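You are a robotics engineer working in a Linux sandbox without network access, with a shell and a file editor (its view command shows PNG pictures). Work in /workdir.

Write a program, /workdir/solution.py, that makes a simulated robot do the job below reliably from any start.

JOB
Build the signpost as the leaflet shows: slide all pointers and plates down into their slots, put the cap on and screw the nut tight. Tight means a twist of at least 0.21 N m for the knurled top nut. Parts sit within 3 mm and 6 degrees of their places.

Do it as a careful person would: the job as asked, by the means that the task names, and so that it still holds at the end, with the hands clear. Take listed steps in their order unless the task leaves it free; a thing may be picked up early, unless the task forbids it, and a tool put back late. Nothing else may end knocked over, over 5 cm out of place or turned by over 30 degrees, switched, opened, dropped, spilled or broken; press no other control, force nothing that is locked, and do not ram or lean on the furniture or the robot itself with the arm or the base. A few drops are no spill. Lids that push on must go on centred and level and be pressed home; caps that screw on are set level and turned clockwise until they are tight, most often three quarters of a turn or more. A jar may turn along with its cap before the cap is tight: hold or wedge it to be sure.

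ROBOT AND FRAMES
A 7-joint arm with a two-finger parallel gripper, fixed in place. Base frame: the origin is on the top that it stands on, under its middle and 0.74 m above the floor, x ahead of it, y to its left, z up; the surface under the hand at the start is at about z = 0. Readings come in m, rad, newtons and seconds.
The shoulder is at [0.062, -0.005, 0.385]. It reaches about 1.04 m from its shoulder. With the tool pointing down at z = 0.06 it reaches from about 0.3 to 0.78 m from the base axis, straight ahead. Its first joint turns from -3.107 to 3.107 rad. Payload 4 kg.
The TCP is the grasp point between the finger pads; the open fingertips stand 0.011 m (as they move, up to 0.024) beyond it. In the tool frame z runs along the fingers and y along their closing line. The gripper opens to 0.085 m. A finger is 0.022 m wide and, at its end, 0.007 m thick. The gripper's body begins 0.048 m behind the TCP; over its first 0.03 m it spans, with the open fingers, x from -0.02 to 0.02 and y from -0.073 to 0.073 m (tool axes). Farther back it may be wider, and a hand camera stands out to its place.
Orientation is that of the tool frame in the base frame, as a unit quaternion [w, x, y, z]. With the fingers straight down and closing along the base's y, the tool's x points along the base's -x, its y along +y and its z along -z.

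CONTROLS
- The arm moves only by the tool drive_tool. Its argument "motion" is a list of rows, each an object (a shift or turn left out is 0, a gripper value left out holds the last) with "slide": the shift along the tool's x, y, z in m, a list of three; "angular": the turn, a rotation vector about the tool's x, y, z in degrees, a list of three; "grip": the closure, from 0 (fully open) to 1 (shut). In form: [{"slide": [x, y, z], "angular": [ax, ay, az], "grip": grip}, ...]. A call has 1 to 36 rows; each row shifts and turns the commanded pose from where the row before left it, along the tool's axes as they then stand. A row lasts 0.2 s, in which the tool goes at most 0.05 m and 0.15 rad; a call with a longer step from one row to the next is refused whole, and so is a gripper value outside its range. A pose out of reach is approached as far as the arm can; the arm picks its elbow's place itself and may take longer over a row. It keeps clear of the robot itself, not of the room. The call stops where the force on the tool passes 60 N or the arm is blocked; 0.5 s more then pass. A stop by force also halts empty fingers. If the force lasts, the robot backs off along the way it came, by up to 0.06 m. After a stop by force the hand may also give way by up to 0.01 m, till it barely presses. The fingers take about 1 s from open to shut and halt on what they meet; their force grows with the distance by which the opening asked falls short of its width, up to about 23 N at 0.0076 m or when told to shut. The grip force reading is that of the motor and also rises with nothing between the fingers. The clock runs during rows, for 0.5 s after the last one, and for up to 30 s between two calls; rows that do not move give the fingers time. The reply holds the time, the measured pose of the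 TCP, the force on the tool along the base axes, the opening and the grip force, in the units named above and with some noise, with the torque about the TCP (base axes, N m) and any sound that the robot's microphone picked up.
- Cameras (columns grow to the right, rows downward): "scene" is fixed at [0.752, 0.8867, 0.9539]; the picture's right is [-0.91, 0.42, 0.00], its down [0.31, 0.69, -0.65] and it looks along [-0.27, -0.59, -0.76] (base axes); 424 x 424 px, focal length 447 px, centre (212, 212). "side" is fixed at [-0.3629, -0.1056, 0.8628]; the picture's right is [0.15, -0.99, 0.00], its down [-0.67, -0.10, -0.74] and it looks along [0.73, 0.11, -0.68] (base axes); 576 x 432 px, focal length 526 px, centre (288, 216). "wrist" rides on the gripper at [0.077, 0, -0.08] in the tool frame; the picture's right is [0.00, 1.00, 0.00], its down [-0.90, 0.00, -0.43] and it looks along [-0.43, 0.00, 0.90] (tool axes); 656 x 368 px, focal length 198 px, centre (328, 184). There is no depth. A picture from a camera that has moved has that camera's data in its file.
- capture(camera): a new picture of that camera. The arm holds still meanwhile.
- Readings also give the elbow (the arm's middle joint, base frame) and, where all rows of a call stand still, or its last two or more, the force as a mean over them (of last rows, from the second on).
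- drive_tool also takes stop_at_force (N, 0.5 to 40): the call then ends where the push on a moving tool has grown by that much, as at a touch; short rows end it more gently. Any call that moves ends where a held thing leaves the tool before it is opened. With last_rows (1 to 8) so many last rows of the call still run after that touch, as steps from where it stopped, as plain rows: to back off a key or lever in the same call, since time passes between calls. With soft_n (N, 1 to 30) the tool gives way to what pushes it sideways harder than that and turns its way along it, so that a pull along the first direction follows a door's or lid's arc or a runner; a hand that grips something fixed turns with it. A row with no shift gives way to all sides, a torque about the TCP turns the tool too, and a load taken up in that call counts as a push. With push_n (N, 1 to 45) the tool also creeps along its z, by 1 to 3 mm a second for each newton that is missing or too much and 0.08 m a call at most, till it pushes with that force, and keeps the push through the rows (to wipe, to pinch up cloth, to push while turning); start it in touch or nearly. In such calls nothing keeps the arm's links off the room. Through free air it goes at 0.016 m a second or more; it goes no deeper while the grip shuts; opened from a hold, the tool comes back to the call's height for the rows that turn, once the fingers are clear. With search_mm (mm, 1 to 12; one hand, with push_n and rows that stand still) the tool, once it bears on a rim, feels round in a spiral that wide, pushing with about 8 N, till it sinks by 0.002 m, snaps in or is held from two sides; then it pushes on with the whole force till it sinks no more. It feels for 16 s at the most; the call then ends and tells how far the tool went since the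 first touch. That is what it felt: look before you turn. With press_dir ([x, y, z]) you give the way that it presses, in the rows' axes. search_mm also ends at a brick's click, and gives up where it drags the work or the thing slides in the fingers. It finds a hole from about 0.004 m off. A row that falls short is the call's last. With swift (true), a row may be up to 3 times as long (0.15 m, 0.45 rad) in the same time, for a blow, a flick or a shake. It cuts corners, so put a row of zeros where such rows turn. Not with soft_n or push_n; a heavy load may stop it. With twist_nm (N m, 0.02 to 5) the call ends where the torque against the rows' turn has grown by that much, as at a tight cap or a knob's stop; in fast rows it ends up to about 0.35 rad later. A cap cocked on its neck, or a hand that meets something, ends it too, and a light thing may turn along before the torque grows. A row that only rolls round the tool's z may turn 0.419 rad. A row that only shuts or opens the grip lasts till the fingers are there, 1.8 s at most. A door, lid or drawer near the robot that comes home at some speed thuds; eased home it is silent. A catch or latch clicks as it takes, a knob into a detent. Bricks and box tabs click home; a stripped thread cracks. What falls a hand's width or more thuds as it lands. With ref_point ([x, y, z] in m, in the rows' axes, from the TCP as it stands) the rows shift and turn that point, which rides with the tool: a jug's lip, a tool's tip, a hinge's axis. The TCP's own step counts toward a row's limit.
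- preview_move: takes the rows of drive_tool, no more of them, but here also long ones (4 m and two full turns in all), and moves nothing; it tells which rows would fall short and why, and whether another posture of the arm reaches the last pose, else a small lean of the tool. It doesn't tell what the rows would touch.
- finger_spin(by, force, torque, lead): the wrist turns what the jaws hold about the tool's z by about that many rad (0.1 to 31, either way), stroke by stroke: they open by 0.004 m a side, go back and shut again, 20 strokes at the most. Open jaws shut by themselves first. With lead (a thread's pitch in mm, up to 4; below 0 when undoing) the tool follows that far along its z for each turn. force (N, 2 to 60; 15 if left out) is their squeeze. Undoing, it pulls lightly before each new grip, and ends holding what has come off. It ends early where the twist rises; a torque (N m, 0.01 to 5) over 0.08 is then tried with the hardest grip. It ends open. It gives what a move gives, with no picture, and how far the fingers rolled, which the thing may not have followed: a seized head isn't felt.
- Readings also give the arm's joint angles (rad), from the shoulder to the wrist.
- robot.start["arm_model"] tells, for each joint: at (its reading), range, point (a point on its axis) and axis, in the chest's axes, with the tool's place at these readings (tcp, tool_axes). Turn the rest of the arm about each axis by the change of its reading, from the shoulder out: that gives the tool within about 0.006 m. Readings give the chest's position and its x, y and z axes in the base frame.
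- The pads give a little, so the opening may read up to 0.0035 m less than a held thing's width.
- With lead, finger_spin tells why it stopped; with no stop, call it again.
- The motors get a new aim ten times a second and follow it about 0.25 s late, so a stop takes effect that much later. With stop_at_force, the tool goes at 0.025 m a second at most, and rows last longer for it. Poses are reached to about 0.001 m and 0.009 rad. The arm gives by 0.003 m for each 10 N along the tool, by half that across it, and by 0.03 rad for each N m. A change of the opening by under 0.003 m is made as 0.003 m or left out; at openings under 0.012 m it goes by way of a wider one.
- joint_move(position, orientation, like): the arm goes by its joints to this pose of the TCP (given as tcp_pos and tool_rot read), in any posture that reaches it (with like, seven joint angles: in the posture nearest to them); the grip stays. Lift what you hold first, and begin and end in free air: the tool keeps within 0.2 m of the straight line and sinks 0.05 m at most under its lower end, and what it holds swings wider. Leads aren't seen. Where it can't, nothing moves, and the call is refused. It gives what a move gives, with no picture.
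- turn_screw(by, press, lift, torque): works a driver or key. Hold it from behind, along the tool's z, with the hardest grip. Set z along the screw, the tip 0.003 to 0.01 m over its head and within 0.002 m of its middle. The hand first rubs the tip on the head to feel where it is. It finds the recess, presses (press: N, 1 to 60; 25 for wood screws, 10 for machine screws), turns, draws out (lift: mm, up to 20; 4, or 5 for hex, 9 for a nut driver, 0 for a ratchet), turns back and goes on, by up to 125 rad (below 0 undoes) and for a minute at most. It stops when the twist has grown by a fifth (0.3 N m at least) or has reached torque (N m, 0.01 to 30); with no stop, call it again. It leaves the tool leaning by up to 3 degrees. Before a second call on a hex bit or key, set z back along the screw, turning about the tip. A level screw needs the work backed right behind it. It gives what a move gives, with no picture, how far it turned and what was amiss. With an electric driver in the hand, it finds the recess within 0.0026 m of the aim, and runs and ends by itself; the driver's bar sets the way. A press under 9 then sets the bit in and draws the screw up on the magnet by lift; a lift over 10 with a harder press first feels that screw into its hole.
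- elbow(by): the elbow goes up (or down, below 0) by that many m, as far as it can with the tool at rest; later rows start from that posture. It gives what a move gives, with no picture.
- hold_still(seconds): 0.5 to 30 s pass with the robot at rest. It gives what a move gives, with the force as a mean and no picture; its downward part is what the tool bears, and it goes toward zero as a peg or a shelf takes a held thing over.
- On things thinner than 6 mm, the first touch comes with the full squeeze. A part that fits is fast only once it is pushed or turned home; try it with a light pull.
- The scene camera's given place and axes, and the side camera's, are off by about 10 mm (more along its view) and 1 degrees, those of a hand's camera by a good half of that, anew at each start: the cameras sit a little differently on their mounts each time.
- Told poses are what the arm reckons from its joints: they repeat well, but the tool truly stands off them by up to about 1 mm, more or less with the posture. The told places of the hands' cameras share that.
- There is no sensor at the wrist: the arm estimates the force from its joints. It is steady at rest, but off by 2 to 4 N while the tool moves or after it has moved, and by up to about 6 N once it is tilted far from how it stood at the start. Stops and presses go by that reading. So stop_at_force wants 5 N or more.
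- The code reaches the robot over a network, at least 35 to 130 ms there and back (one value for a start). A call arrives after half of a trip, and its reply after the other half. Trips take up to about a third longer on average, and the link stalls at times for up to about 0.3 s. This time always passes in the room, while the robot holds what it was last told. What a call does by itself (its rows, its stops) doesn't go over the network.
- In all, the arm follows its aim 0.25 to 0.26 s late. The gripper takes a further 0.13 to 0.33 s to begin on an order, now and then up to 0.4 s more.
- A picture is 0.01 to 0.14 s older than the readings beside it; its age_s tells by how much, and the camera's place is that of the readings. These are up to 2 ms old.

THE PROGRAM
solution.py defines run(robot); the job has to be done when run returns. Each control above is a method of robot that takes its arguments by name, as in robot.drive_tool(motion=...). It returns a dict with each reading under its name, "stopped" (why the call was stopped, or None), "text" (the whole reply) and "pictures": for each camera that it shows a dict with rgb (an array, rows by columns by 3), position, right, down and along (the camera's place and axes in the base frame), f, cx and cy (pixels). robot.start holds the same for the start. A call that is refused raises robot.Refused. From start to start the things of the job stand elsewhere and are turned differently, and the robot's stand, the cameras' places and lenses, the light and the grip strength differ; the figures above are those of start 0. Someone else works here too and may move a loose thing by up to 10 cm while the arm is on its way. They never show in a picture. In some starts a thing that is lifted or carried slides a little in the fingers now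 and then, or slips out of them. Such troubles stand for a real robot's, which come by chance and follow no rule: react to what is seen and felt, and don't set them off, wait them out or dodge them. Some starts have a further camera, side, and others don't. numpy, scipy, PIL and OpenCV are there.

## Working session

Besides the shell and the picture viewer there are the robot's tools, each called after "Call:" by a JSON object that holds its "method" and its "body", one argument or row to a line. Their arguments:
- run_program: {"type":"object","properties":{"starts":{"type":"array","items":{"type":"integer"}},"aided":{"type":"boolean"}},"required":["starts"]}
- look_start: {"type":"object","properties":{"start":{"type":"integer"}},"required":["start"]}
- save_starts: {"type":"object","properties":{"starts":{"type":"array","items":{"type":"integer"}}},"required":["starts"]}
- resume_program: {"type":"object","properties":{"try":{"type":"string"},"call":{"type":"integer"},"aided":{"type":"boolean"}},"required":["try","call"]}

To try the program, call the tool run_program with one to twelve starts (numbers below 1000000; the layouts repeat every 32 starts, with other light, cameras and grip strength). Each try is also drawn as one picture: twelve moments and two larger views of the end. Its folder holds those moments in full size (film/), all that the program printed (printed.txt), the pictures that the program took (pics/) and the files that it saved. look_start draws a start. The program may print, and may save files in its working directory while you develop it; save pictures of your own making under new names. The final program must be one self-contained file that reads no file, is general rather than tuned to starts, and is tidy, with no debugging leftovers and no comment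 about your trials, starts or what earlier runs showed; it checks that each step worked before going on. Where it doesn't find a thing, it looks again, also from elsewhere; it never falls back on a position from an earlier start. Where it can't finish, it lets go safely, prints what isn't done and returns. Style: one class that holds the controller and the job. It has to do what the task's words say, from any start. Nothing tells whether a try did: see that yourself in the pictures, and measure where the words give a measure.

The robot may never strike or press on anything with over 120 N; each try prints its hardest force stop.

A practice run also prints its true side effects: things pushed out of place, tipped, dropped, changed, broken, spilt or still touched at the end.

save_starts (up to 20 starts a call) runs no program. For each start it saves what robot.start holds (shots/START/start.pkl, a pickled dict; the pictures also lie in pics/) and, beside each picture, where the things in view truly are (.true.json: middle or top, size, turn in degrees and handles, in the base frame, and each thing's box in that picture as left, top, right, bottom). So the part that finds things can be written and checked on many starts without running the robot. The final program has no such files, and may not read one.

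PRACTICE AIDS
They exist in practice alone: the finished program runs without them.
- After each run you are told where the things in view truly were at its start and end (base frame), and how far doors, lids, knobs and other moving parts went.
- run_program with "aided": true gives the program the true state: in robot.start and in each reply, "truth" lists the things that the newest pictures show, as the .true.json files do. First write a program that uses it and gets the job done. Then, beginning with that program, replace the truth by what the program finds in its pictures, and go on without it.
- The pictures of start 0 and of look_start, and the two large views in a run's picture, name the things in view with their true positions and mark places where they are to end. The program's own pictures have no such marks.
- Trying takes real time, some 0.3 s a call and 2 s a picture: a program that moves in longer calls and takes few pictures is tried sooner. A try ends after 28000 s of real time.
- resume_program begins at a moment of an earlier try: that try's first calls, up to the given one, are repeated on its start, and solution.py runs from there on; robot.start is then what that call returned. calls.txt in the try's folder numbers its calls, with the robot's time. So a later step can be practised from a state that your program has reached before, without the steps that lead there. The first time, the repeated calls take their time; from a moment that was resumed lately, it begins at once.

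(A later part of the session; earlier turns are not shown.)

```bash
cd /workdir && cat src/f_look.py
```

```text
    # ------------------------------------------------------------ looking

    def look(self):
        """A picture of the hand's camera."""
        view = make_view(self.robot.capture(camera='wrist')['pictures']['wrist'])
        if self.mount is None:
            self.mount = inverse(self.tool) @ view.pose
        view.tool, view.pose = self.tool, self.tool @ self.mount
        links = arm_balls(forward(self.arm, self.angles)[1])[0, :10]
        paint(view.clear, view, [apply(view.tool, part) for part in finger_outlines(self.opening)]
              + [ball[:3] + ball[3] * grid_of(*[(0.8, 0.8)] * 3) for ball in links], 0)
        view.clear = cv2.erode(view.clear, np.ones((5, 5)) if self.post is not None else np.ones((25, 25)))
        return view

    def look_at(self, target, distance, dislike=None):
        """A picture of the target from about that distance. dislike gives a cost for each place of the camera."""
        eyes, costs = [], []
        for side, slant, stretch in product(range(0, 360, 20), (12, 25, 38, 50, 62), (1, 1.3, 1.7)):
            eyes.append(shift(*target) @ turn('z', side) @ turn('y', slant) @ shift(z=distance * stretch))
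            costs.append(slant / 40 + 3 * (stretch - 1))
        eyes = np.array(eyes)
        costs = costs + (dislike(eyes[:, :3, 3]) if dislike else np.zeros(len(eyes)))
        rolls = np.array([turn('x', 180) @ turn('z', roll) @ turn('x', -17) for roll in range(30, 360, 60)])
        poses = (eyes[:, None] @ rolls @ inverse(self.mount)).reshape(-1, 4, 4)
        self.go_to_free(poses, np.repeat(costs, len(rolls)) + np.arccos(-poses[:, 2, 2].clip(-1, 1)))
        return self.look()

    def look_closely(self, name, pose, earlier=(), from_the_side=False):
        """A picture that shows the thing's face unhidden, from another side than the earlier pictures."""
        shape, (length, _), _, _ = KINDS[kind_of(name)]
        middle, marks = middle_of(name, pose), apply(pose, shape.core[::3])
        face = {'pointer': pose[:3, 1], 'plate': pose[:3, 0]}.get(kind_of(name), UP)
        one_sided = name == 'house name plate' and face[2] > -0.5 and not any(
            apply(inverse(pose), view.pose[:3, 3])[0] > 0.05 for view in earlier)
        screens = [(POST, self.post), (ROBOT, np.eye(4))]
        screens += [(shape_of(n), p) for n, p in self.things.items() if n != name and n in STEPS]

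        def dislike(eyes):
            ways = unit(eyes - middle)
            hidden = [np.any([blocked(s, p, eye, marks, 0.99) for s, p in screens], 0).mean() for eye in eyes]
            same = sum(np.maximum(0, 1 - np.linalg.norm(ways - unit(v.pose[:3, 3] - middle), axis=1) / 0.9)
                       for v in earlier)
            facing = ways @ face if one_sided else np.abs(ways @ face)
            return (6 * np.array(hidden) + 4 * np.maximum(0, 0.55 - facing) + 4 * same
                    + 6 * from_the_side * ways[:, 2])
        return self.look_at(middle, 0.17 + 0.35 * length, dislike)

    def find_post(self):
        """Find the post, tell its front by the slots, and learn on it how the hand's camera truly sits."""
        views = [make_view(self.robot.capture(camera='scene')['pictures']['scene']), self.look()]
        roll = -np.sign(self.angles[6] + 1e-3) * np.radians(100)
        for _ in range(3):
            for place, votes in post_sites(views):
                if votes > 0.4 or (len(views) == 4 and votes > 0.05):
                    try:
                        return self.inspect_post(place)
                    except Setback:
                        self.room = [TABLE]
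            angles = np.r_[self.angles[:6], np.clip(self.angles[6] + roll, -2.8, 2.8)]
            self.travel(forward(self.arm, angles)[0][0], [angles])
            views.append(self.look())
        raise Setback('the post was not found')

    def over_post(self, place, height, degrees):
        """Take the upright hand over a place, with its camera on the side of one of these bearings."""
        poses = np.array([shift(*place[:2], height) @ turn('z', d) @ shift(x) @ turn('x', 180)
                          for x in (-0.02, 0.01) for d in degrees])
        self.go_to_free(poses, np.repeat([0, 0.5], len(degrees)))
        return self.look()

    def inspect_post(self, place):
        self.room = [TABLE, box(shift(*place), (-70, -70, 0), (70, 70, 255))]
        views = [self.over_post(place, 0.34, range(0, 360, 20))]
        post, match = post_in(views[0], shift(*place), 0.045, range(0, 360, 5))
        if match < 0.3:
            raise Setback('no post here')
        bearing = heading(self.aim)
        for offset in sorted((90, 180, 270), reverse=bool(self.angles[6] > 0)):
            with suppress(Setback):
                views.append(self.over_post(post[:2, 3], 0.305, bearing + offset + np.array([0, 10, -10])))
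        views.append(self.over_post(post[:2, 3], 0.42, heading(self.aim) + np.array([0, 15, -15])))
        mount, post, match = calibrate(views, self.mount, post, rough=True)
        if match < 0.35:
            raise Setback('no post here')
        self.mount, self.post = mount, post
        wall = box(post, (-2000, 1000 * BENCH[1] - 10, 0), (2000, 1000, 2000))
        self.room = [TABLE, wall] + [box(post, *bounds) for bounds in BULK['post']]
        return views

    def refine_post(self, views):
        """Slanted views of the post's top settle what the upright ones leave open."""
        top, slanted = apply(self.post, [0, 0, POST_TOP]), []
        for side in (30, 150, 270):
            wanted = apply(self.post @ shift(z=POST_TOP) @ turn('z', side) @ turn('y', 55), 0.13 * UP)
            slanted.append(self.look_at(top, 0.13, lambda eyes: 40 * np.linalg.norm(eyes - wanted, axis=1)))
        self.mount, self.post, _ = calibrate(views + slanted, self.mount, self.post, rough=False)

    def table_only(self, views, but):
        """The views with all blanked out that is known not to be the thing asked for, or a base of it."""
        for shape, pose in ((ROBOT, np.eye(4)), (POST, self.post), (POST_FOOT, self.post)):
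            views = without(views, shape, pose)
        if but == 'leaflet':
            return views
        views = without(views, BENCH_TOP, self.post, outside=True)
        bases = {'plate': ['rack', 'stand'], 'rack': []}.get(kind_of(but), ['rack'])
        for name, pose in self.things.items():
            if name not in (but, self.held) and kind_of(name) not in bases:
                views = without(views, shape_of(name), pose)
        return views

    def expected(self, name):
        """Poses where the thing is likely to be: where it was, or for a plate beside the other one."""
        if name in self.things:
            return [self.things[name]]
        beside = self.things.get('snowflake plate')
        return [beside @ shift(y=y) for y in (0.09, -0.09)] if name == 'house name plate' and beside is not None else []

    def stand_under_plates(self):
        """The stand shows too little of itself while the plates are in it, but they tell where it is."""
        plates = [self.things.get(name) for name in STEPS if kind_of(name) == 'plate']
        if all(pose is not None and pose[2, 3] > 0.04 for pose in plates):
            a, b = (pose[:2, 3] + 0.0055 * pose[:2, 0] for pose in plates)
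            if np.linalg.norm(a - b) < 0.12:
                return shift(*(a + b) / 2) @ turn('z', np.degrees(np.arctan2(*(a - b)[::-1])))
        return None

    def search(self, name, views):
        """The thing's likeness in these views and its pose. The place where it is expected has the first say."""
        if name == 'plate stand' and self.stand_under_plates() is not None:
            return 1, self.stand_under_plates()
        views, finds = self.table_only(views, name), []

        def weighed(score, pose):
            if name == 'brown pointer' and pose is not None:    # the wooden stands look much like it, but for its words
                score = min(score, 0.7) * (0.3 + 0.85 * ramp(legibility(views, name, pose).max(), 0.3, 0.65))
            return score, pose

        for pose in self.expected(name):
            site = shift(*middle_of(name, pose)[:2]) @ turn('z', heading(pose) + 90 * (kind_of(name) == 'plate'))
            finds += [weighed(*polish(views, name, pose)), weighed(*place_at(views, name, site, self.chance))]
        score, pose = best_of(finds)
        bar = score + 0.3 * (score > DOUBTFUL)
        for site in sites(views, name, self.post, 6 if name == 'brown pointer' else 3) if bar < 0.7 else []:
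            found = weighed(*place_at(views, name, site, self.chance))
            if found[0] > bar:
                bar, (score, pose) = found[0], found
        two_ways = pose is not None and kind_of(name) in ('pointer', 'plate', 'cap')
        return score, turned_over(name, pose) if two_ways and self.right_way_up(name, views, pose) < 0 else pose

    def right_way_up(self, name, views, pose):
        """How strongly its looks, or else where it was before, say that a part's top is where this pose has it."""
        likely = pose[2, 2]
        for last in self.expected(name):        # a sign that topples falls with its top away from where it stood
            likely += pose[:3, 2] @ (last[:3, 2] + 10 * (middle_of(name, pose) - middle_of(name, last)) * [1, 1, 0])
        if kind_of(name) == 'pointer':
            up, down = legibility(views, name, pose).T
            return np.maximum(up, down) ** 2 @ (up - down) + 0.01 * likely
        if kind_of(name) == 'cap':
            rims = [explained(view, CAP_RIM, pose)[0] - explained(view, CAP_RIM, turned_over(name, pose))[0]
                    for view in views if np.linalg.norm(view.pose[:3, 3] - pose[:3, 3]) < 0.33]
            return sum(rims) + 3 * likely
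        return 0.005 * likely + (top_heaviness(views, pose) if name == 'house name plate' else 0)

    def survey(self, views, names):
        """Look over the table's four quarters and note where these things are. Gives those that are in doubt."""
        views, doubtful = list(views), []
        marks = apply(self.post @ shift(*self.chance.uniform(-0.04, 0.04, 2)), lattice((-300, 300), (-170, 130), [0]))
        for mark in sorted(marks, key=lambda m: np.arctan2(m[1], m[0]) * np.sign(-self.tool[1, 3])):
            with suppress(Setback):
                views.append(self.look_at(mark, 0.42))
        for name in names:
            self.things.pop(name, None)
            score, pose = self.search(name, views)
            if score > (0.05 if name in STEPS else DOUBTFUL):
                self.things[name] = pose
            if score < 0.5:
                doubtful.append(name)
        return doubtful

    def locate(self, name):
        """Measure a thing's pose from close by, and look for it if it is not where it was. Gives the pictures."""
        earlier = []
        for _ in range(6):
            if name not in self.things:
                self.survey(earlier, [name])
                continue
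            before = self.things[name]
            views = [self.look_closely(name, before, earlier[-1:])]
            views.append(self.look_closely(name, before, views))
            earlier += views
            score, pose = self.search(name, views)
            if score > 0.37 and np.linalg.norm(middle_of(name, pose) - middle_of(name, before)) < 0.05:
                self.things[name] = pose
                self.check_neighbours(name, views)
                return views
            if score <= 0.37:                   # it may have been moved between the two pictures
                score, pose = self.search(name, views[1:])
            if score > 0.37:
                self.things[name] = pose
            else:
                self.survey(earlier, [name])
        self.things.pop(name, None)
        raise Setback(f'the {name} was not found')

    def loose(self, but):
        """The other parts that are known to lie about."""
        return [name for name in STEPS if name not in (but, *self.done) and name in self.things]

    def apart(self, name, other):
        return np.linalg.norm(middle_of(name, self.things[name]) - middle_of(other, self.things[other]))

    def check_neighbours(self, name, views):
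        """Correct the places of the loose things round a part, where its pictures show them elsewhere."""
        for other in self.loose(name):
            if self.apart(name, other) < 0.16:
                there, _ = polish(self.table_only(views, other), other, self.things[other])
                score, pose = self.search(other, views) if there < 0.3 else (0, None)
                if score > 0.5:
                    self.things[other] = pose

    def gauge(self):
        """Measure how the held part sits between the fingers, against three different backgrounds.
        Tells whether it shows there, and still much as it was grasped."""
        start, views = self.aim, [self.look()]
        for side in (1, -1):
            aside = shift(z=0.008) @ start @ [shift(0.4 * y, y) for y in side * np.array([0.035, 0.02, 0.008, 0])]
            self.move(aside[np.minimum(self.room_at(aside), 0.008).argmax()])
            views.append(self.look())
        self.move(start)
        self.check_grip()
        match, pose = between_fingers(views, self.mount, self.held, self.grasped)
        if match > 0.3:
            self.in_hand = pose
        return match > 0.3 and abs(step_of(pose @ inverse(self.grasped))[4]) < np.radians(12)

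    def sight_post(self, view):
        """By how much this picture shows the post shifted: the arm's own small errors differ with its posture."""
        screens = [(shape_of(self.held), view.tool @ self.in_hand)]
        screens += [(shape_of(name), self.things[name]) for name in self.done]
        seen = fit(POST, self.post, [view], np.array([0.0006, 0.0006, 0, 0, 0, 0]), (2.5, 1.5, 1.2),
                   pair=lambda *given: sharp_edges(*given, screens))
        return seen[:3, 3] - self.post[:3, 3]

    def height_on_post(self, name):
        """How far above its seat the part shows, or None if it isn't on the post."""
        shape, seat = shape_of(name), self.post @ seat_of(name)
        heights = np.arange(-0.003, rise_of(name), 0.001)
        poses, views = np.array([shift(z=h) @ seat for h in heights]), []
        for _ in range(3):
            views.append(self.look_closely(name, seat, views, from_the_side=True))
            scores = (contrast(views[-1:], shape, colour_of(name), seat, poses)
                      + edge_match(views[-1], shape, seat, poses, [(POST, self.post)]))
            if scores.max() > 0.55:
                return heights[scores.argmax()]
        return None
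```

```bash
cd /workdir && cat src/g_job.py
```

```text
    # ------------------------------------------------------------ planning

    def pick_costs(self, name, pose, boxes):
        """For each hold on the part at this pose: the tool's poses before, at and after the grasp, and a cost."""
        kind = kind_of(name)
        holds = HOLDS[kind]
        at = pose @ holds.tipped @ holds.grip
        tips = np.array([(x, y, 1) for x in (-0.011, 0.011) for y in (-0.5, 0.5)])
        tips = tips * np.c_[np.ones(len(at)), holds.width + 0.01, fingertip(holds.width)][:, None]
        lift = np.maximum(0, 0.0005 - at[:, 2, 3] - (tips @ at[:, 2, :3, None])[..., 0].min(1))
        at[:, 2, 3] += lift
        costs = np.where(lift <= holds.spare + 0.001, holds.cost + 80 * lift, np.inf)
        costs[holds.tipped[:, 2, 2] < 1] += np.inf if pose[2, 2] < 0.95 else 3 * (pose[2, 3] > 0.036)
        itself = [box(pose, *bounds) for bounds in BULK[kind]]
        others = [b for b in boxes if b is not TABLE]
        for gape in np.unique(holds.gape):
            rows = np.flatnonzero((holds.gape == gape) & np.isfinite(costs))
            if len(rows):
                balls, shut = hand_balls(gape), hand_balls(holds.width[rows[0]])
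                gap = np.min([self.hand_gap(at[rows] @ shift(z=-back), others, balls) for back in (0, 0.025, BACK)]
                             + [self.hand_gap(shift(z=up) @ at[rows], others, shut) for up in (0, LIFT)]
                             + [gaps(carried(at[rows], balls[PAD_BALLS:]), [TABLE] + itself) + 0.001,
                                gaps(carried(at[rows], balls[:PAD_BALLS]), [TABLE] + itself) + 0.006], 0)
                costs[rows] += np.where(gap > 0.002, 3 * np.maximum(0, 1 - gap / 0.012) ** 2, np.inf)
        return np.stack([at @ shift(z=-BACK), at, shift(z=LIFT) @ at], 1), costs

    def sight_cost(self, kind, grip):
        """How badly the hand's camera sees, in this grip, the T that has to go into the slot."""
        if kind in ('cap', 'nut'):
            return 0
        camera = grip @ self.mount
        ends = apply(inverse(camera), [(0.004 + 0.005 * (kind == 'plate'), 0, UNDERSIDE[kind] * s) for s in (1, -1)])
        angles = np.degrees(np.arctan2(ends[:, 1], ends[:, 2]))
        ahead = camera[0, 3]
        edge_on = (-0.013 if kind == 'pointer' else -0.006) < ahead < 0.022
        if edge_on or angles.min() < -38 or angles.max() > (6 if kind == 'pointer' else 28):
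            return np.inf
        if kind == 'plate':
            return abs(ahead) / 0.1
        return abs(ahead + 0.03) / 0.04 + (ahead > 0) + (max(0, grip[0, 3] - 0.04) / 0.03) ** 1.5

    def ways_in(self, name, grips, gape):
        """Chains of tool poses that take the part down the post in these grips: the chains, their costs,
        the grip and the seat of each, and how far above that seat the hand lets go."""
        kind, rise = kind_of(name), rise_of(name)
        turns = {'cap': range(0, 360, 90), 'nut': range(0, 360, 30)}.get(kind, [0])
        shorts = [s for s in (0, 0.012, 0.025, 0.05, 0.075, 0.1, 0.125) if s == 0 or s < rise - ENGAGED]
        ways = list(product(range(len(grips)), [seat_of(name) @ turn('z', t) for t in turns], shorts))
        chains = np.array([[shift(z=h) @ self.post @ seat @ grips[k] for h in (rise + HOVER, rise, short, short)]
                           for k, seat, short in ways])
        chains[:, 3] = chains[:, 3] @ shift(z=-BACK)
        boxes, balls = self.obstacles([name]), hand_balls(gape)
        gap = np.min([self.hand_gap(chains[:, k], boxes, balls[PAD_BALLS:]) for k in range(4)]
                     + [self.hand_gap(chains[:, 2], boxes, balls[:PAD_BALLS]) + 0.003], 0)
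        costs = np.array([15 * short + 0.3 * (short > 0) + (short > rise - 0.055 > 0) for _, _, short in ways])
        return chains, np.where(gap > 0.004, costs + np.maximum(0, 1 - gap / 0.012), np.inf), ways

    def working_costs(self, name):
        """For each hold: how much more than in the best one it costs to fit the part to the post in it."""
        holds = HOLDS[kind_of(name)]
        rows = np.flatnonzero(holds.fits)
        chains, costs, ways = self.ways_in(name, holds.grip[rows], holds.gape[rows[0]])
        owners = np.array([way[0] for way in ways])
        sight = np.array([self.sight_cost(kind_of(name), grip) for grip in holds.grip[rows]])
        costs = self.reach_costs(chains, costs + sight[owners])
        boxes, balls = self.obstacles([name]), hand_balls(holds.gape[rows[0]])
        best = np.full(len(holds.fits), np.inf)
        for k, row in enumerate(rows):
            choice = self.choose(chains, np.where(owners == k, costs, np.inf), boxes, balls, 0)
            if choice:
                best[row] = costs[choice[0]]
        return best - min(best.min(), 100)

    def with_sign(self, names):
        """The things as they will stand once these parts are on the post."""
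        return {**self.things, **{name: self.post @ seat_of(name) for name in names}}

    def ease_of(self, name, things, more=()):
        """How well the part can be picked up among these things and more boxes: 2 well, 1 just, 0 not."""
        boxes = self.obstacles([name], things) + list(more)
        chains, costs = self.pick_costs(name, things[name], boxes)
        costs += SETTING_DOWN[kind_of(name)].min(0)
        for ease, limit in ((2, 5), (1, np.inf)):
            if self.choose(chains, np.where(costs < limit, costs, np.inf), boxes, hand_balls(0.05), 0):
                return ease
        return 0

    def in_the_way(self, name):
        """A loose part that bars the way to this one, or that this one would land on or shut in; else None."""
        after, bulk = self.with_sign([name]), np.array(BULK[kind_of(name)])
        fall = [box(shift(z=up) @ after[name], *bounds) for up in (0, 0.05) for bounds in bulk]
        berth = [box(after[name], low - 20, high + 20) for low, high in bulk]
        for other in self.loose(name):
            under = gaps(carried(self.things[other][None], BALLS[kind_of(other)]), fall)[0] < 0.012
            if under or self.ease_of(other, after, berth) < self.ease_of(other, self.things):
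                return self.barring(other) or other
        return self.barring(name)

    def barring(self, name):
        """A loose part that has to go before this one can be picked up, or None."""
        if name not in self.things or self.ease_of(name, self.things):
            return None
        loose = sorted(self.loose(name), key=lambda other: self.apart(name, other))
        for gone in [[other] for other in loose] + [loose]:
            if self.ease_of(name, {other: pose for other, pose in self.things.items() if other not in gone}):
                return next((other for other in gone if self.ease_of(other, self.things)), None)
        return None

    def parking_costs(self, name, worth):
        """Ways to set the held part down where it can be taken up well, given the cost of each hold from then on:
        chains of tool poses, their costs, and the part's poses."""
        kind, grip = kind_of(name), inverse(self.in_hand)
        holds, stance = HOLDS[kind], STANCES[kind][SETTING_DOWN[kind][:, self.hold].argmin()][0]
        now = [b for b in self.obstacles() if b is not TABLE]
        others = now + self.obstacles(things=self.with_sign(list(STEPS)[:list(STEPS).index(name)]))[1:]
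        spots = apply(self.post, np.insert(grid_of((BENCH[0] - 0.12, 0.05), (BENCH[1] - 0.12, 0.05)), 2, 0, axis=1))
        spots = spots[np.abs(np.linalg.norm(spots, axis=1) - 0.52) < 0.24]
        poses = np.array([shift(*spot) @ turn('z', t) @ stance for spot in spots for t in range(0, 360, 30)])
        room = self.hand_gap(poses, others, BALLS[kind])
        poses, room = poses[room > 0.025], room[room > 0.025]
        at = poses @ grip
        chains = np.stack([shift(z=LIFT) @ at, at, at @ shift(z=-BACK)], 1)
        gap = np.min([self.hand_gap(chains[:, k], now, hand_balls(holds.gape[self.hold])) for k in range(3)], 0)
        way = np.linalg.norm(at[:, :3, 3] - self.tool[:3, 3], axis=1)
        costs = self.reach_costs(chains, np.where(gap > 0.012, 2 * (1 - room / FAR) + way, np.inf))
        worth = worth + self.pick_costs(name, shift(0.6) @ stance, [])[1]
        rows = np.argsort(worth)[:np.isfinite(worth).sum()]
        again = np.full(len(poses), 30.0)
        for row in [*rows[:10], *rows[10:66:7]]:
            at = poses @ holds.grip[row]
            clear = np.isfinite(costs) & (self.hand_gap(at, others, hand_balls(holds.gape[row])) > 0.015)
            again = np.minimum(again, self.reach_costs(np.stack([at @ shift(z=-BACK), at], 1),
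                                                       np.where(clear, worth[row], np.inf)))
        return chains, costs + again, poses

    def hold_costs(self, name):
        """For each hold: what it costs from there to the post, with or without a new grasp on the way."""
        working = self.working_costs(name)
        return np.minimum(working, REGRASP + SETTING_DOWN[kind_of(name)].min(0)), working

    # ------------------------------------------------------------ handling

    def check_grip(self):
        """Make sure that the part is still between the fingers."""
        name, width = self.held, HOLDS[kind_of(self.held)].width[self.hold]
        if not 0.5 * width < self.opening < width + 0.004 or self.opening < width - 0.006:
            if name != self.on_post:
                last = self.tool @ self.in_hand
                self.things[name] = shift(*middle_of(name, last)[:2]) @ turn('z', heading(last)) @ rest_of(name).pose
            self.held = None
            raise Setback(f'the {name} is not in the hand')

    def pick(self, name, views, extra):
        """Grasp and lift the part, in the best hold by its own cost and the extra one."""
        kind = kind_of(name)
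        holds, shape = HOLDS[kind], KINDS[kind].shape
        chains, costs = self.pick_costs(name, self.things[name], self.obstacles([name]))
        choice = self.choose(chains, costs + extra, self.obstacles(), hand_balls(0.05))
        if choice is None:
            on_table = apply(self.things[name], np.vstack(shape.corners))[:, 2].min() < 0.005
            if on_table and self.barring(name) is None:
                self.drag(name)
            raise Setback(f'no hold on the {name} was in reach')
        self.set_fingers(holds.gape[choice[0]])
        hold = self.go_to_best(chains, np.where(holds.gape == holds.gape[choice[0]], costs + extra, np.inf))
        last = self.table_only([self.look()], name)
        pose = polish(self.table_only(views, name) + last, name, self.things[name])[1]
        if best_views(last, shape, pose, 1) and likeness(last, shape, colour_of(name), pose) < 0.15:
            raise Setback(f'the {name} has been moved')
        self.things[name] = pose
        before, at, lifted = self.pick_costs(name, pose, self.obstacles([name]))[0][hold]
        self.move(before)
        stopped = self.drive([at], step=0.005, stop_at_force=8)
        if stopped and np.linalg.norm(self.tool[:3, 3] - at[:3, 3]) > 0.003:
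            self.drive([before])
            raise Setback(f'the hand met something on its way to the {name}')
        self.set_fingers(0)
        self.held, self.hold = name, hold
        self.grasped = self.squared(inverse(self.tool) @ pose @ holds.tipped[hold], inverse(holds.grip[hold]))
        self.in_hand = self.grasped
        try:
            self.check_grip()
        except Setback:
            self.things[name] = pose
            self.set_fingers(holds.gape[hold])
            self.drive([before])
            raise
        self.move(lifted, step=0.008, stop_at_force=15)
        self.check_grip()

    @staticmethod
    def squared(in_hand, nominal):
        """The pose in the hand once the pads have centred the part and turned it parallel to themselves."""
        step = step_of(in_hand @ inverse(nominal))
        return nudge(step * [1, 0, 1, 0, 1, 0]) @ nominal

    def drag(self, name):
        """Press the shut fingers on a part that no hold can reach, and draw it along the table to where one can."""
        kind, pose, boxes = kind_of(name), self.things[name], self.obstacles([name])
        others, middle = [b for b in boxes if b is not TABLE], middle_of(name, pose)
        top = (carried(pose[None], BALLS[kind])[0] @ [0, 0, 1, 1]).max()
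        spots = [middle + x * pose[:3, 0] for x in ((0, -0.085, 0.06, 0.085) if kind == 'pointer' else (0,))]
        leans = [(0, 0)] + [(25, roll) for roll in range(0, 360, 90)]
        hands = np.array([turn('z', side) @ turn('y', 180 + lean) @ turn('z', roll) @ shift(z=-fingertip(0))
                          for side in range(0, 360, 30) for lean, roll in leans])
        chains, costs, ends = [], [], []
        for side, length in product(range(0, 360, 30), (0.03, 0.06, 0.09)):
            way = length * turn('z', side)[:3, 0]
            room = self.hand_gap([shift(*share * way) for share in (0, 0.3, 0.6, 1)] @ pose, others, BALLS[kind])
            if room.min() < min(room[0], 0) - 0.002 or room[-1] < 0.003:
                continue
            ease = self.ease_of(name, {**self.things, name: shift(*way) @ pose})
            for spot in spots:
                if (spot - middle) @ way >= 0.6 * length * np.linalg.norm(spot - middle):   # it trails behind
                    path = np.array([shift(*(spot + share * way)[:2], top + up)
                                     for share, up in ((0, 0.03), (0, 0), (0.5, 0), (1, 0), (1, 0.03))])
                    chains += list(path @ hands[:, None])
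                    costs += list(10 * length - 3 * ease - 20 * room[-1] + 5 * hands[:, 2, 2])
                    ends += [shift(*way) @ pose] * len(hands)
        if not chains:
            return
        chains = np.array(chains)
        gap = np.min([self.hand_gap(chains[:, k], others, hand_balls(0)) for k in range(5)], 0)
        self.set_fingers(0)
        index = self.go_to_best(chains, np.where(gap > 0.004, costs + np.maximum(0, 1 - gap / 0.012), np.inf))
        self.drive([shift(z=-top) @ chains[index, 1]], step=0.003, stop_at_force=6)
        self.drive([ends[index] @ inverse(pose) @ self.aim], step=0.005, push_n=7)
        self.things[name], self.aim = ends[index], self.tool
        self.move(shift(z=0.04) @ self.aim)

    def let_go(self, pose):
        """Open the hand on a part that now rests at this pose, and draw back from it."""
        name = self.held
        self.set_fingers(HOLDS[kind_of(name)].gape[self.hold])
        self.things[name], self.held = pose, None
        self.move(self.aim @ shift(z=-BACK), step=0.01)

    def park(self):
        """Set the held part down on a free spot of the table."""
        chains, costs, poses = self.parking_costs(self.held, self.hold_costs(self.held)[0])
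        pose = poses[self.go_to_best(chains, costs, 0.3)]
        self.gauge()
        at = pose @ inverse(self.in_hand)
        self.move(shift(z=0.03) @ at)
        if not self.drive([shift(z=0.005) @ at], step=0.004, stop_at_force=8):
            self.drive([shift(z=-0.0025) @ at], step=0.001, stop_at_force=5)
        self.check_grip()
        self.let_go(pose)

    def fetch(self, name):
        """Take the part in a hold that suits the post, setting it down to grasp it anew where that is needed."""
        for _ in range(5):
            costs, working = self.hold_costs(name)
            if self.held is None:
                self.pick(name, self.locate(name), costs)
            if working[self.hold] < REGRASP + 1:
                return
            self.park()
        raise Setback(f'no good hold on the {name}')

    def make_way(self, name):
        """Move the parts that are in this one's way to free spots."""
        for _ in range(6):
            other = self.in_the_way(name)
            if other is None:
                return
            self.pick(other, self.locate(other), SETTING_DOWN[kind_of(other)].min(0))
            self.park()

    def feel_in(self, seat, depth):
        """Lower the held part by small steps, steered by eye and pressing only lightly, until it has gone in by
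        that depth. Tells whether it has."""
        kind = kind_of(self.held)
        mouth, foot = shift(z=rise_of(self.held)) @ seat, shift(z=UNDERSIDE[kind])
        press = np.clip(0.085e-3 / max(abs(inverse(self.in_hand)[0, 3]), 0.01), 0.0012, 0.0017)
        sightings, lowest, stuck = [], np.inf, 0
        while stuck < 7:
            if len(sightings) < 3:
                sightings.append(self.sight_post(self.look()))
            goal = shift(*np.mean(sightings, 0)) @ self.post @ mouth @ foot
            error = step_of(inverse(goal) @ self.tool @ self.in_hand @ foot)
            if error[2] < -depth:
                return True
            stuck = 0 if error[2] < lowest - 0.0004 else stuck + 1
            lowest = min(lowest, error[2])
            lead = (self.aim[:3, 3] - self.tool[:3, 3]) @ goal[:3, :3]
            change = -error * (1 if error[2] > 0.008 else 0.5)
            if error[2] < 0.002:
                change[:2] = np.clip(change[:2] + lead[:2], -0.001, 0.001) - lead[:2]
            change[2] = -lead[2] - max(press, 0.7 * (error[2] - 0.002))
            aim = goal @ nudge(change) @ inverse(goal) @ self.aim
            ring = [shift(*0.0003 * stuck * np.array([np.cos(a), np.sin(a)])) @ aim
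                    for a in np.arange(8) * np.pi / 3] if stuck > 1 else []
            stopped = self.drive([*ring, aim], step=0.005, stop_at_force=15)
            self.check_grip()
            if stopped:
                break
        return False

    def over_seat(self, name, travel_cost):
        """Bring the held part over its place. Gives its seat, and how far above it the hand is to let go."""
        chains, costs, ways = self.ways_in(name, [inverse(self.in_hand)], HOLDS[kind_of(name)].gape[self.hold])
        _, seat, short = ways[self.go_to_best(chains, costs, travel_cost)]
        return seat, NUT_START - NUT_SEAT if kind_of(name) == 'nut' else short

    def fit_in(self, name):
        """Take the held part to the post and slide it down as far as the hand can follow."""
        rise = rise_of(name)
        self.over_seat(name, 0.1)
        for _ in range(2):
            if not self.gauge():
                break
            seat, short = self.over_seat(name, 1)

            def height():
                return (self.tool @ self.in_hand)[2, 3] - seat[2, 3]
            self.on_post, self.things[name] = name, shift(z=rise) @ self.post @ seat
            if self.feel_in(seat, rise - 0.002 if kind_of(name) == 'cap' else 0.005):
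                self.drive([shift(z=short - height() - 0.001) @ self.aim], step=0.005, stop_at_force=7)
                self.check_grip()
                if height() < max(short + 0.004, rise - 0.055):
                    return self.let_go(shift(z=max(height(), 0)) @ self.post @ seat)
            self.move(shift(z=rise + HOVER - height()) @ self.aim, step=0.005)
            self.on_post = None
        self.park()
        raise Setback(f'the {name} would not go in')

    def press_down(self, name, height):
        """Push a part that hangs in its slot down with the shut fingers, close to the post."""
        kind = kind_of(name)
        top = self.post @ seat_of(name) @ shift(z=-UNDERSIDE.get(kind) or 0.016)
        ways = list(product({'pointer': (0.024, 0.034, 0.045), 'plate': (0.0095,)}.get(kind, (0.018,)),
                            (-0.024, 0, 0.024) if kind == 'plate' else (0,), range(-20, 61, 10), range(0, 360, 90)))
        at = np.array([top @ shift(x, y) @ turn('y', 180 + lean) @ turn('z', roll) @ shift(z=-fingertip(0))
                       for x, y, lean, roll in ways])
        chains = np.stack([shift(z=height + 0.02) @ at, shift(z=height / 2) @ at, at], 1)
        gap = np.min([self.hand_gap(chains[:, k], self.obstacles([name]), hand_balls(0)) for k in range(3)], 0)
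        costs = [30 * (x + abs(y)) + abs(lean) / 30 + (roll % 180 > 0) for x, y, lean, roll in ways]
        self.set_fingers(0)
        chain = chains[self.go_to_best(chains, np.where(gap > 0.003, costs, np.inf))]
        self.drive([shift(z=-0.002) @ chain[2]], step=0.005, stop_at_force=12)
        self.move(chain[0])

    def screw(self, height):
        """Turn the nut, which sits this far above the cap, on by some turns. Tells whether it has come tight."""
        level = NUT_SEAT + np.clip(height, 0, NUT_START - NUT_SEAT) + fingertip(0.03) + 0.005
        at = np.array([self.post @ shift(z=level) @ turn('z', t) @ turn('x', 180) for t in range(0, 360, 15)])
        chains = np.stack([shift(z=BACK) @ at, at], 1)
        angles, costs = self.posture_costs(chains)
        self.set_fingers(HOLDS['nut'].gape[0])
        roll = np.abs(angles[np.arange(len(at)), costs.argmin(1), 0, 6])
        self.move(at[self.go_to_best(chains, roll)], step=0.008, stop_at_force=8)
        stopped = self.read(self.robot.finger_spin(by=15, torque=TWIST, lead=1000 * PITCH))['stopped']
        tight = 'torque asked' in (stopped or '')
        if tight:
            self.read(self.robot.finger_spin(by=0.5, torque=1.4 * TWIST, lead=1000 * PITCH))
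        self.aim = self.tool
        self.set_fingers(HOLDS['nut'].gape[0])
        self.move(shift(z=BACK) @ self.aim)
        return tight

    def send_home(self, name):
        """Look how the part sits on the post, and press or screw it down until it is home."""
        loose = kind_of(name) == 'nut'
        for _ in range(8 if loose else 3):
            height = self.height_on_post(name)
            if height is None:
                self.on_post = None
                del self.things[name]
                raise Setback(f'the {name} is not on the post')
            home = height < 0.0025 and not loose
            self.things[name][2, 3] = seat_of(name)[2, 3] + (0 if home else height)
            if home:
                self.on_post = None
                return
            if kind_of(name) == 'nut':
                loose = not self.screw(height)
            else:
                self.press_down(name, height)
        raise Setback(f'the {name} did not go home')

    # ------------------------------------------------------------ the job

    def get_bearings(self):
        """Find the post and everything round it."""
        views = self.find_post()
        doubtful = self.survey(views, SURVEY_ORDER)
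        self.refine_post(views)
        for name in doubtful:
            if name in STEPS:
                with suppress(Setback):         # it may show once the parts round it are gone
                    self.locate(name)

    def build(self, name):
        """One part of the leaflet's steps."""
        if self.held not in (None, name):
            self.park()
        if self.on_post != name:
            if self.held is None:
                self.make_way(name)
            self.fetch(name)
            self.fit_in(name)
        self.send_home(name)
        self.done.append(name)

    def recover(self):
        """After a setback: get the hand into free air, and see whether it still holds its part."""
        if self.held:
            with suppress(Setback):
                self.check_grip()
        if self.held and self.on_post:
            level = seat_of(self.held)[2, 3] + rise_of(self.held) + HOVER
            self.drive([shift(z=level - (self.tool @ self.in_hand)[2, 3]) @ self.aim], step=0.005, stop_at_force=20)
            self.on_post = None
        else:
            ways = np.array([shift(z=0.03) @ self.aim, self.aim @ shift(z=-0.03)])
            gap = self.hand_gap(ways, self.obstacles(), self.own_balls())
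            self.drive([ways[gap.argmax()]], step=0.01, stop_at_force=10)

    def attempt(self, step, *given):
        """Take up to twenty goes at a step. Tells whether one worked."""
        for _ in range(20):
            try:
                step(*given)
                return True
            except (Setback, self.robot.Refused) as setback:
                print(f'Setback: {setback}.')
                self.recover()
        return False

    def work(self):
        """The whole job. If a step fails for good, set down what is in the hand and tell what is left."""
        if not (self.attempt(self.get_bearings) and all(self.attempt(self.build, name) for name in STEPS)):
            self.attempt(lambda: self.held and self.park())
            print('Not done:', ', '.join(name for name in STEPS if name not in self.done))


def run(robot):
    SignpostBuilder(robot).work()
```

```bash
cd /workdir && cat dev/lib.py && cat mk.sh nt.sh && cat dev/full.py && cat dev/mkres.py && cat dev/t2.py && ls dev
```

```text
import sys,glob,pickle,json,time,types
sys.path.insert(0,'/workdir')
exec(''.join(open(f).read() for f in sorted(glob.glob('/workdir/src/*.py'))))
from tools import mosaic
def truth_pose(t):
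    k=kind_of(t['name']); p=shift(*t['centre'])@turn('z',t['yaw'])
    return p@{'pointer':shift(-.1025),'plate':shift(-.0055),'cap':shift(z=-.008),'nut':shift(z=-.0125)}.get(k,np.eye(4))
def run_dir(s):
    return sorted(glob.glob(f'/workdir/runs/00[6-9]_start{s}'))[0]
def load(s):
    d=run_dir(s) if isinstance(s,int) else s; s=int(d.split('start')[-1].strip('/')); L=pickle.load(open(d+'/log.pkl','rb')); L['dir']=d
    if 'start' not in L: L['start']=pickle.load(open(f'/workdir/shots/{s}/start.pkl','rb'))
    fs=sorted([f for f in glob.glob(d+'/pics/*.png') if '/000_' not in f],key=lambda f:int(f.split('/')[-1].split('_')[0]))
    fs=fs[len(fs)-len(L['views']):] if len(fs)-len(L['views']) in (1,2,3) else fs
    assert len(fs)==len(L['views']),(len(fs),len(L['views']))
    for p,f in zip(L['views'],fs): p['rgb']=cv2.imread(f)[...,::-1].copy(); p['file']=f
    return L
def wrist_view(L,p):
    v=make_view(p); r=p['reply'] or L['start']; v.opening=r['width']; w,x,y,z=r['tool_rot']; v.tool=frame(Rotation.from_quat([x,y,z,w]).as_matrix().T,r['tcp_pos'])
    v.pose=v.pose@L['lens'] if 'lens' in L else v.tool@L['mount']
    links=arm_balls(forward(arm_model(L['start']),np.array(r['joint angles']))[1])[0,:10]
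    paint(v.clear,v,[apply(v.tool,q) for q in finger_outlines(v.opening)]+[ball[:3] + ball[3] * grid_of(*[(0.8, 0.8)] * 3) for ball in links],0); v.clear=cv2.erode(v.clear,np.ones((5,5)))
    v.n=p['n']
    return v
class Fake:
    def __init__(s,start): s.start=start
def overlay(v,items,box_=None,scale=6):
    im=np.clip(v.rgb[...,::-1],0,255).astype(np.uint8)
    x0,y0,x1,y1=box_ or (0,0,im.shape[1],im.shape[0])
    im=cv2.resize(im[y0:y1,x0:x1],None,fx=scale,fy=scale,interpolation=cv2.INTER_CUBIC)
    for it in items:
        shape,pose=it[:2]; col=it[2] if len(it)>2 else (0,255,0)
        _,px,_=seen_edges(v,shape,pose,it[3] if len(it)>3 else ())
        for p in px: cv2.circle(im,(int(((p[0]-x0+.5)*scale-.5)*16),int(((p[1]-y0+.5)*scale-.5)*16)),16 if scale>1.5 else 8,col,-1,cv2.LINE_AA,4)
    return im
def mm(step): return np.round(np.array(step)*[1e3,1e3,1e3,57.3,57.3,57.3],2)
np.set_printoptions(suppress=True,linewidth=200)
def state(L,n):
    b=SignpostBuilder(Fake(L['start'])); k=min(k for k in L['snaps'] if k>n) if max(L['snaps'])>n else max(L['snaps']); b.__dict__.update(L['snaps'][k]); b.room[0]=TABLE; return b
def pic(L,n):
    return wrist_view(L,[p for p in L['views'] if p['n']==n][0])

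def angle_between(a,b): return np.degrees(np.arccos(np.clip(np.dot(a,b),-1,1)))
#!/bin/sh
cd /workdir; cat src/*.py dev/debug.py dev/trace.py "$@" > solution.py; python -m py_compile solution.py
#!/bin/sh
grep -v '^         \.' runs/$1/notes.txt | cut -c1-${2:-210}
def run(robot):
    b=SignpostBuilder(Spy(robot))
    try: b.work()
    except Exception: note(traceback.format_exc())
    finally: finish(b)
import sys,pickle,base64,glob
exec(open('/workdir/dev/lib.py').read())
def build(run,n,script,done=()):
    L=pickle.load(open(f'/workdir/runs/{run}/log.pkl','rb'))
    k=max(k for k in L['snaps'] if k<=n); state={'snap':L['snaps'][k],'start':L['start']}
    src=''.join(open(f).read() for f in sorted(glob.glob('/workdir/src/*.py')))+open('/workdir/dev/debug.py').read()+open('/workdir/dev/trace.py').read()
    src+='\nimport base64\nSTATE=pickle.loads(base64.b64decode(%r))\n'%base64.b64encode(pickle.dumps(state))
    src+='''
def resumed(robot):
    robot.start={**STATE['start'],**robot.start}
    spy=Spy(robot); spy.n=%d; b=SignpostBuilder(spy); b.__dict__.update(STATE['snap']); b.aim=b.tool; b.room[0]=TABLE
    return b
'''%n
    open('/workdir/solution.py','w').write(src+open(script).read()); print('snap',k,state['snap']['held'],state['snap']['done'])
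build(sys.argv[1],int(sys.argv[2]),sys.argv[3])
def run(robot):
    b=resumed(robot)
    try:
        n='knurled top nut'
        for _ in range(2):
            v=b.locate(n); b.things[n]=turned_over(n,b.things[n])
            b.pick(n,v,b.hold_costs(n)[0]); b.park()
        note('now right it')
        b.attempt(b.fetch,n); b.park(); b.locate(n)
    except Exception: note(traceback.format_exc())
    finally: finish(b)
base.py
calib0.py
calib1.py
calib2.py
debug.py
e1.py
e10.py
e2.py
e3.py
e4.py
e5.py
e6.py
e7.py
e8.py
e9.py
ed.py
ev1.py
ev2.py
ev3.py
full.py
gev.py
gev0.py
gnew.py
gsc.py
gset.py
gsh.py
gshow.py
gstat.py
gtruth.py
kin.py
lev.py
lev1.py
lev2.py
lev3.py
lev4.py
lib.py
lset.py
map.py
mkres.py
plan1.py
post0.py
post1.py
r1.py
r2.py
refs.py
show.py
stand.py
t1.py
t2.py
t_kin.py
toss.py
trace.py
```

```bash
cd /workdir && ./nt.sh 030_start56 | head -60; cat dev/r2.py; cat dev/lev4.py; cat dev/show.py
```

```text
[  29|  57] 12 post [0.2595 0.299 ] 89.9 lens [  6.9  -1.6 -14.2   0.2   0.4   0.1]
[  44| 286] 21 survey
[  44| 288] 21   explored 2
[  92| 326] 30 post [0.2596 0.299 ] 90.1 lens [  6.8  -1.5 -13.    0.3   0.4   0. ]
[  92| 348] 30 in the way of green pointer : blue pointer
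[ 113| 371] 38 locate blue pointer d[-2 -2  1] yaw-0 tilt2/2 0.78 0.74/0.51
[ 130| 389] 46  picked (x72 z19 l-0) last [0.66, 1, 0.63]
[ 130| 391] 46   explored 2
[ 144| 412] 55  gauge (x72 z19 l-0) w 0.004 [ 0.4  0.1  0.9 -0.  -0.5  0. ] d[-1 -1  0] yaw0 tilt1/0 m 0.74
[ 153| 422] 60  let go
[ 153| 422] 60  parked
[ 173| 473] 66 locate green pointer d[ 0 -1 -1] yaw0 tilt1/0 0.77 0.75/0.64
[ 194| 496] 74  picked (x42 z19 l10) last [0.74, 1, 0.58]
[ 201| 511] 81  gauge (x42 z19 l10) w 0.004 [-0.6  0.2  0.7  0.   0.1  0. ] d[0 0 0] yaw-0 tilt0/0 m 0.72
[ 210| 526] 92   steps 7 sight [ 0.3 -0.4] [ 0.4 -0.1] [ 0.6 -0.1]
[ 218| 536] 95  let go
[ 224| 544] 99 height green pointer -1 d[-1 -1  2] yaw0 tilt0/1
[ 224| 552] 99 in the way of brown pointer : knurled top nut
[ 236| 564] 103   explored 4
[ 255| 581] 109 locate knurled top nut d[-1 -1  2] yaw0 tilt0/0 0.89 
[ 258| 586] 110   explored 5
[ 280| 607] 121  picked (x3 z28 l7*) last [0.82, 1, 0.81]
[ 280| 611] 121   explored 3
[ 299| 640] 132  gauge (x3 z28 l7*) w 0.03 [-0.2 -0.1  0.7  0.  -0.1 -0. ] d[-1  0  1] yaw0 tilt0/0 m 0.92
[ 304| 648] call 135 drive_tool STOPPED stopped in row 8: the force on the tool changed by as much as was asked; the commanded pose now lies on the row's line, as far along as the tool got
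[ 307| 650] 137  let go
[ 307| 650] 137  parked
[ 322| 671] 142 locate brown pointer d[ 0 -2  0] yaw0 tilt1/0 0.8 0.81/0.60
[ 343| 693] 151  picked (x42 z19 l-0) last [0.37, 1, 0.54]
[ 359| 717] 160  gauge (x42 z19 l-0) w 0.004 [-0.5  0.1  1.2 -0.  -1.1  0. ] d[ 0 -1  3] yaw-0 tilt1/0 m 0.74
[ 367| 730] 171   steps 7 sight [ 0.3 -0.3] [ 0.2 -0.1] [ 0.1 -0.3]
[ 375| 739] 174  let go
[ 381| 746] 177 height brown pointer 71 d[  0  -1 -70] yaw0 tilt0/1
[ 383| 747] 178 SETBACK no clear way for the arm @ build send_home press_down go_to_best
[ 386| 752] 181 height brown pointer 71 d[  0  -1 -70] yaw0 tilt0/1
[ 387| 753] 182 SETBACK no clear way for the arm @ build send_home press_down go_to_best
[ 390| 758] 185 height brown pointer 71 d[  0  -1 -70] yaw0 tilt0/1
[ 392| 759] 186 SETBACK no clear way for the arm @ build send_home press_down go_to_best
[ 395| 764] 189 height brown pointer 71 d[  0  -1 -70] yaw0 tilt0/1
[ 396| 765] 190 SETBACK no clear way for the arm @ build send_home press_down go_to_best
[ 399| 769] 193 height brown pointer 71 d[  0  -1 -70] yaw0 tilt0/1
[ 400| 770] 194 SETBACK no clear way for the arm @ build send_home press_down go_to_best
[ 404| 775] 197 height brown pointer 71 d[  0  -1 -70] yaw0 tilt0/1
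[ 404| 776] 198 SETBACK no clear way for the arm @ build send_home press_down go_to_best
[ 408| 780] 201 height brown pointer 71 d[  0  -1 -70] yaw0 tilt0/1
[ 409| 781] 202 SETBACK no clear way for the arm @ build send_home press_down go_to_best
[ 412| 786] 205 height brown pointer 71 d[  0  -1 -70] yaw0 tilt0/1
[ 413| 787] 206 SETBACK no clear way for the arm @ build send_home press_down go_to_best
[ 417| 792] 209 height brown pointer 71 d[  0  -1 -70] yaw0 tilt0/1
[ 418| 793] 210 SETBACK no clear way for the arm @ build send_home press_down go_to_best
[ 421| 798] 213 height brown pointer 71 d[  0  -1 -70] yaw0 tilt0/1
[ 422| 799] 214 SETBACK no clear way for the arm @ build send_home press_down go_to_best
[ 425| 803] 217 height brown pointer 71 d[  0  -1 -70] yaw0 tilt0/1
[ 426| 804] 218 SETBACK no clear way for the arm @ build send_home press_down go_to_best
[ 430| 809] 221 height brown pointer 71 d[  0  -1 -70] yaw0 tilt0/1
[ 431| 810] 222 SETBACK no clear way for the arm @ build send_home press_down go_to_best
[ 434| 814] 225 height brown pointer 71 d[  0  -1 -70] yaw0 tilt0/1
[ 435| 815] 226 SETBACK no clear way for the arm @ build send_home press_down go_to_best
[ 438| 820] 229 height brown pointer 71 d[  0  -1 -70] yaw0 tilt0/1
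[ 439| 821] 230 SETBACK no clear way for the arm @ build send_home press_down go_to_best
exec(open('/workdir/dev/lib.py').read())
L=pickle.load(open('/workdir/runs/029_start24/log.pkl','rb'))
for n in (565,568,508,531):
  for seed in range(3):
    b=state(L,n); b.chance=np.random.default_rng(seed)
    if b.held:
        b.tool=b.aim=L['snaps'][n+1]['tool']; ch,c,ps=b.parking_costs(b.held,b.hold_costs(b.held)[0])
    else:
        nm='knurled top nut'; ch,c=b.pick_costs(nm,b.things[nm],b.obstacles([nm])); c=c+b.hold_costs(nm)[0]; b.opening=.048
    k=b.choose(ch,c,b.obstacles(),b.own_balls(),.3)
    for det in (False,True):
        t0=time.time(); r=b.route(k[1],det); print(n,b.held,'cost %.1f'%c[k[0]],det,r and len(r),'%.1fs'%(time.time()-t0),end=' | ')
    print()
# re-run the search at each logged locate of these kinds: python dev/lev4.py 'PATTERNS' kinds part
exec(open('/workdir/dev/lib.py').read()); import re
src=open('/workdir/dev/trace.py').read(); exec(src[src.index('def mid_true'):src.index('def hs')])
cases=[]
for d in sorted(sum((glob.glob('/workdir/runs/'+p) for p in sys.argv[1].split()),[])):
    for l in open(d+'/notes.txt'):
        m=re.match(r'\[.*?\] (\d+) (?:locate )?([a-z ]+?) (d\[|\{)',l)
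        if m and m.group(2) in STEPS and kind_of(m.group(2)) in sys.argv[2]: cases.append((d,int(m.group(1)),m.group(2)))
L={'dir':None}
for d,n,name in cases[int(sys.argv[3])::2]:
    if L['dir']!=d: L=load(d)
    ps=[p for p in L['views'] if p['n']<=n][-2:]; b=state(L,ps[0]['n']-1); L['mount']=b.mount; vs=[wrist_view(L,p) for p in ps]
    b.robot.truth={t['name']:t for p in ps for t in p['truth'] or []}; t0=time.time()
    sc,P=b.search(name,vs); extra=''
    if P is not None:
        extra='up %.2f'%b.right_way_up(name,b.table_only(vs,name),P)
        if kind_of(name) in('cap','nut'):
            K=KINDS[kind_of(name)]
            extra=' '.join('%.2f'%max(polish(vs,name,shift(*middle_of(name,P)[:2])@turn('z',h)@r.pose)[0] for h in range(0,360,30)) for r in K[3])+' axis %s tyaw %s'%(P[:3,2].round(1),b.robot.truth[name]['yaw'])
    print(d[14:],n,name[:6],'%.2f'%sc,versus(b,name,P),extra,'%.0fs'%(time.time()-t0),flush=True)
exec(open('/workdir/dev/lib.py').read())
def sheet(ims,cols,out):
    h=max(i.shape[0] for i in ims); w=max(i.shape[1] for i in ims)
    S=np.zeros((h*((len(ims)+cols-1)//cols),w*cols,3),np.uint8)
    for k,i in enumerate(ims): S[k//cols*h:k//cols*h+i.shape[0],k%cols*w:k%cols*w+i.shape[1]]=i
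    cv2.imwrite(out,S)
def show(run,ns,name=None,out='/workdir/v.png',cols=2,scale=1):
    L=load('/workdir/runs/'+run); ims=[]
    for n in ns:
        v=pic(L,n); b=state(L,n-1); items=[(KINDS[kind_of(name)][0],b.things[name])] if name in b.things else []
        im=overlay(v,items,None,scale); cv2.putText(im,str(n),(5,20),0,.7,(0,0,255),2); ims.append(im)
    sheet(ims,cols,out)
def caps(run,a,b):
    L=pickle.load(open('/workdir/runs/'+run+'/log.pkl','rb')); return [p['n'] for p in L['views'] if a<=p['n']<=b]
def crops(L,ns,name,half=70,scale=2,shade_of=None,fitted=True):
    ims=[]
    for n in ns:
        p=[p for p in L['views'] if p['n']==n][0]; b=state(L,n); L['mount']=b.mount; v=wrist_view(L,p)
        t=[t for t in p['truth'] or [] if t['name']==name]
        if not t: continue
        c=project(v,np.array(t[0]['centre'])).astype(int); c=np.clip(c,half,[656-half,368-half]); bx=(c[0]-half,c[1]-half,c[0]+half,c[1]+half)
        im=overlay(v,[(KINDS[kind_of(name)][0],b.things[name])] if fitted and name in b.things else [],bx,scale); cv2.putText(im,str(n),(5,20),0,.6,(0,0,255),2); ims.append(im)
        if shade_of:
            m=shade(v,shade_of)[bx[1]:bx[3],bx[0]:bx[2]]; ims.append(cv2.cvtColor(cv2.resize((m*255).clip(0,255).astype(np.uint8),None,fx=scale,fy=scale),cv2.COLOR_GRAY2BGR))
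            print(n,np.median(tints(v)[c[1]-6:c[1]+6,c[0]-12:c[0]+12].reshape(-1,3),0).round(2))
    return ims
```

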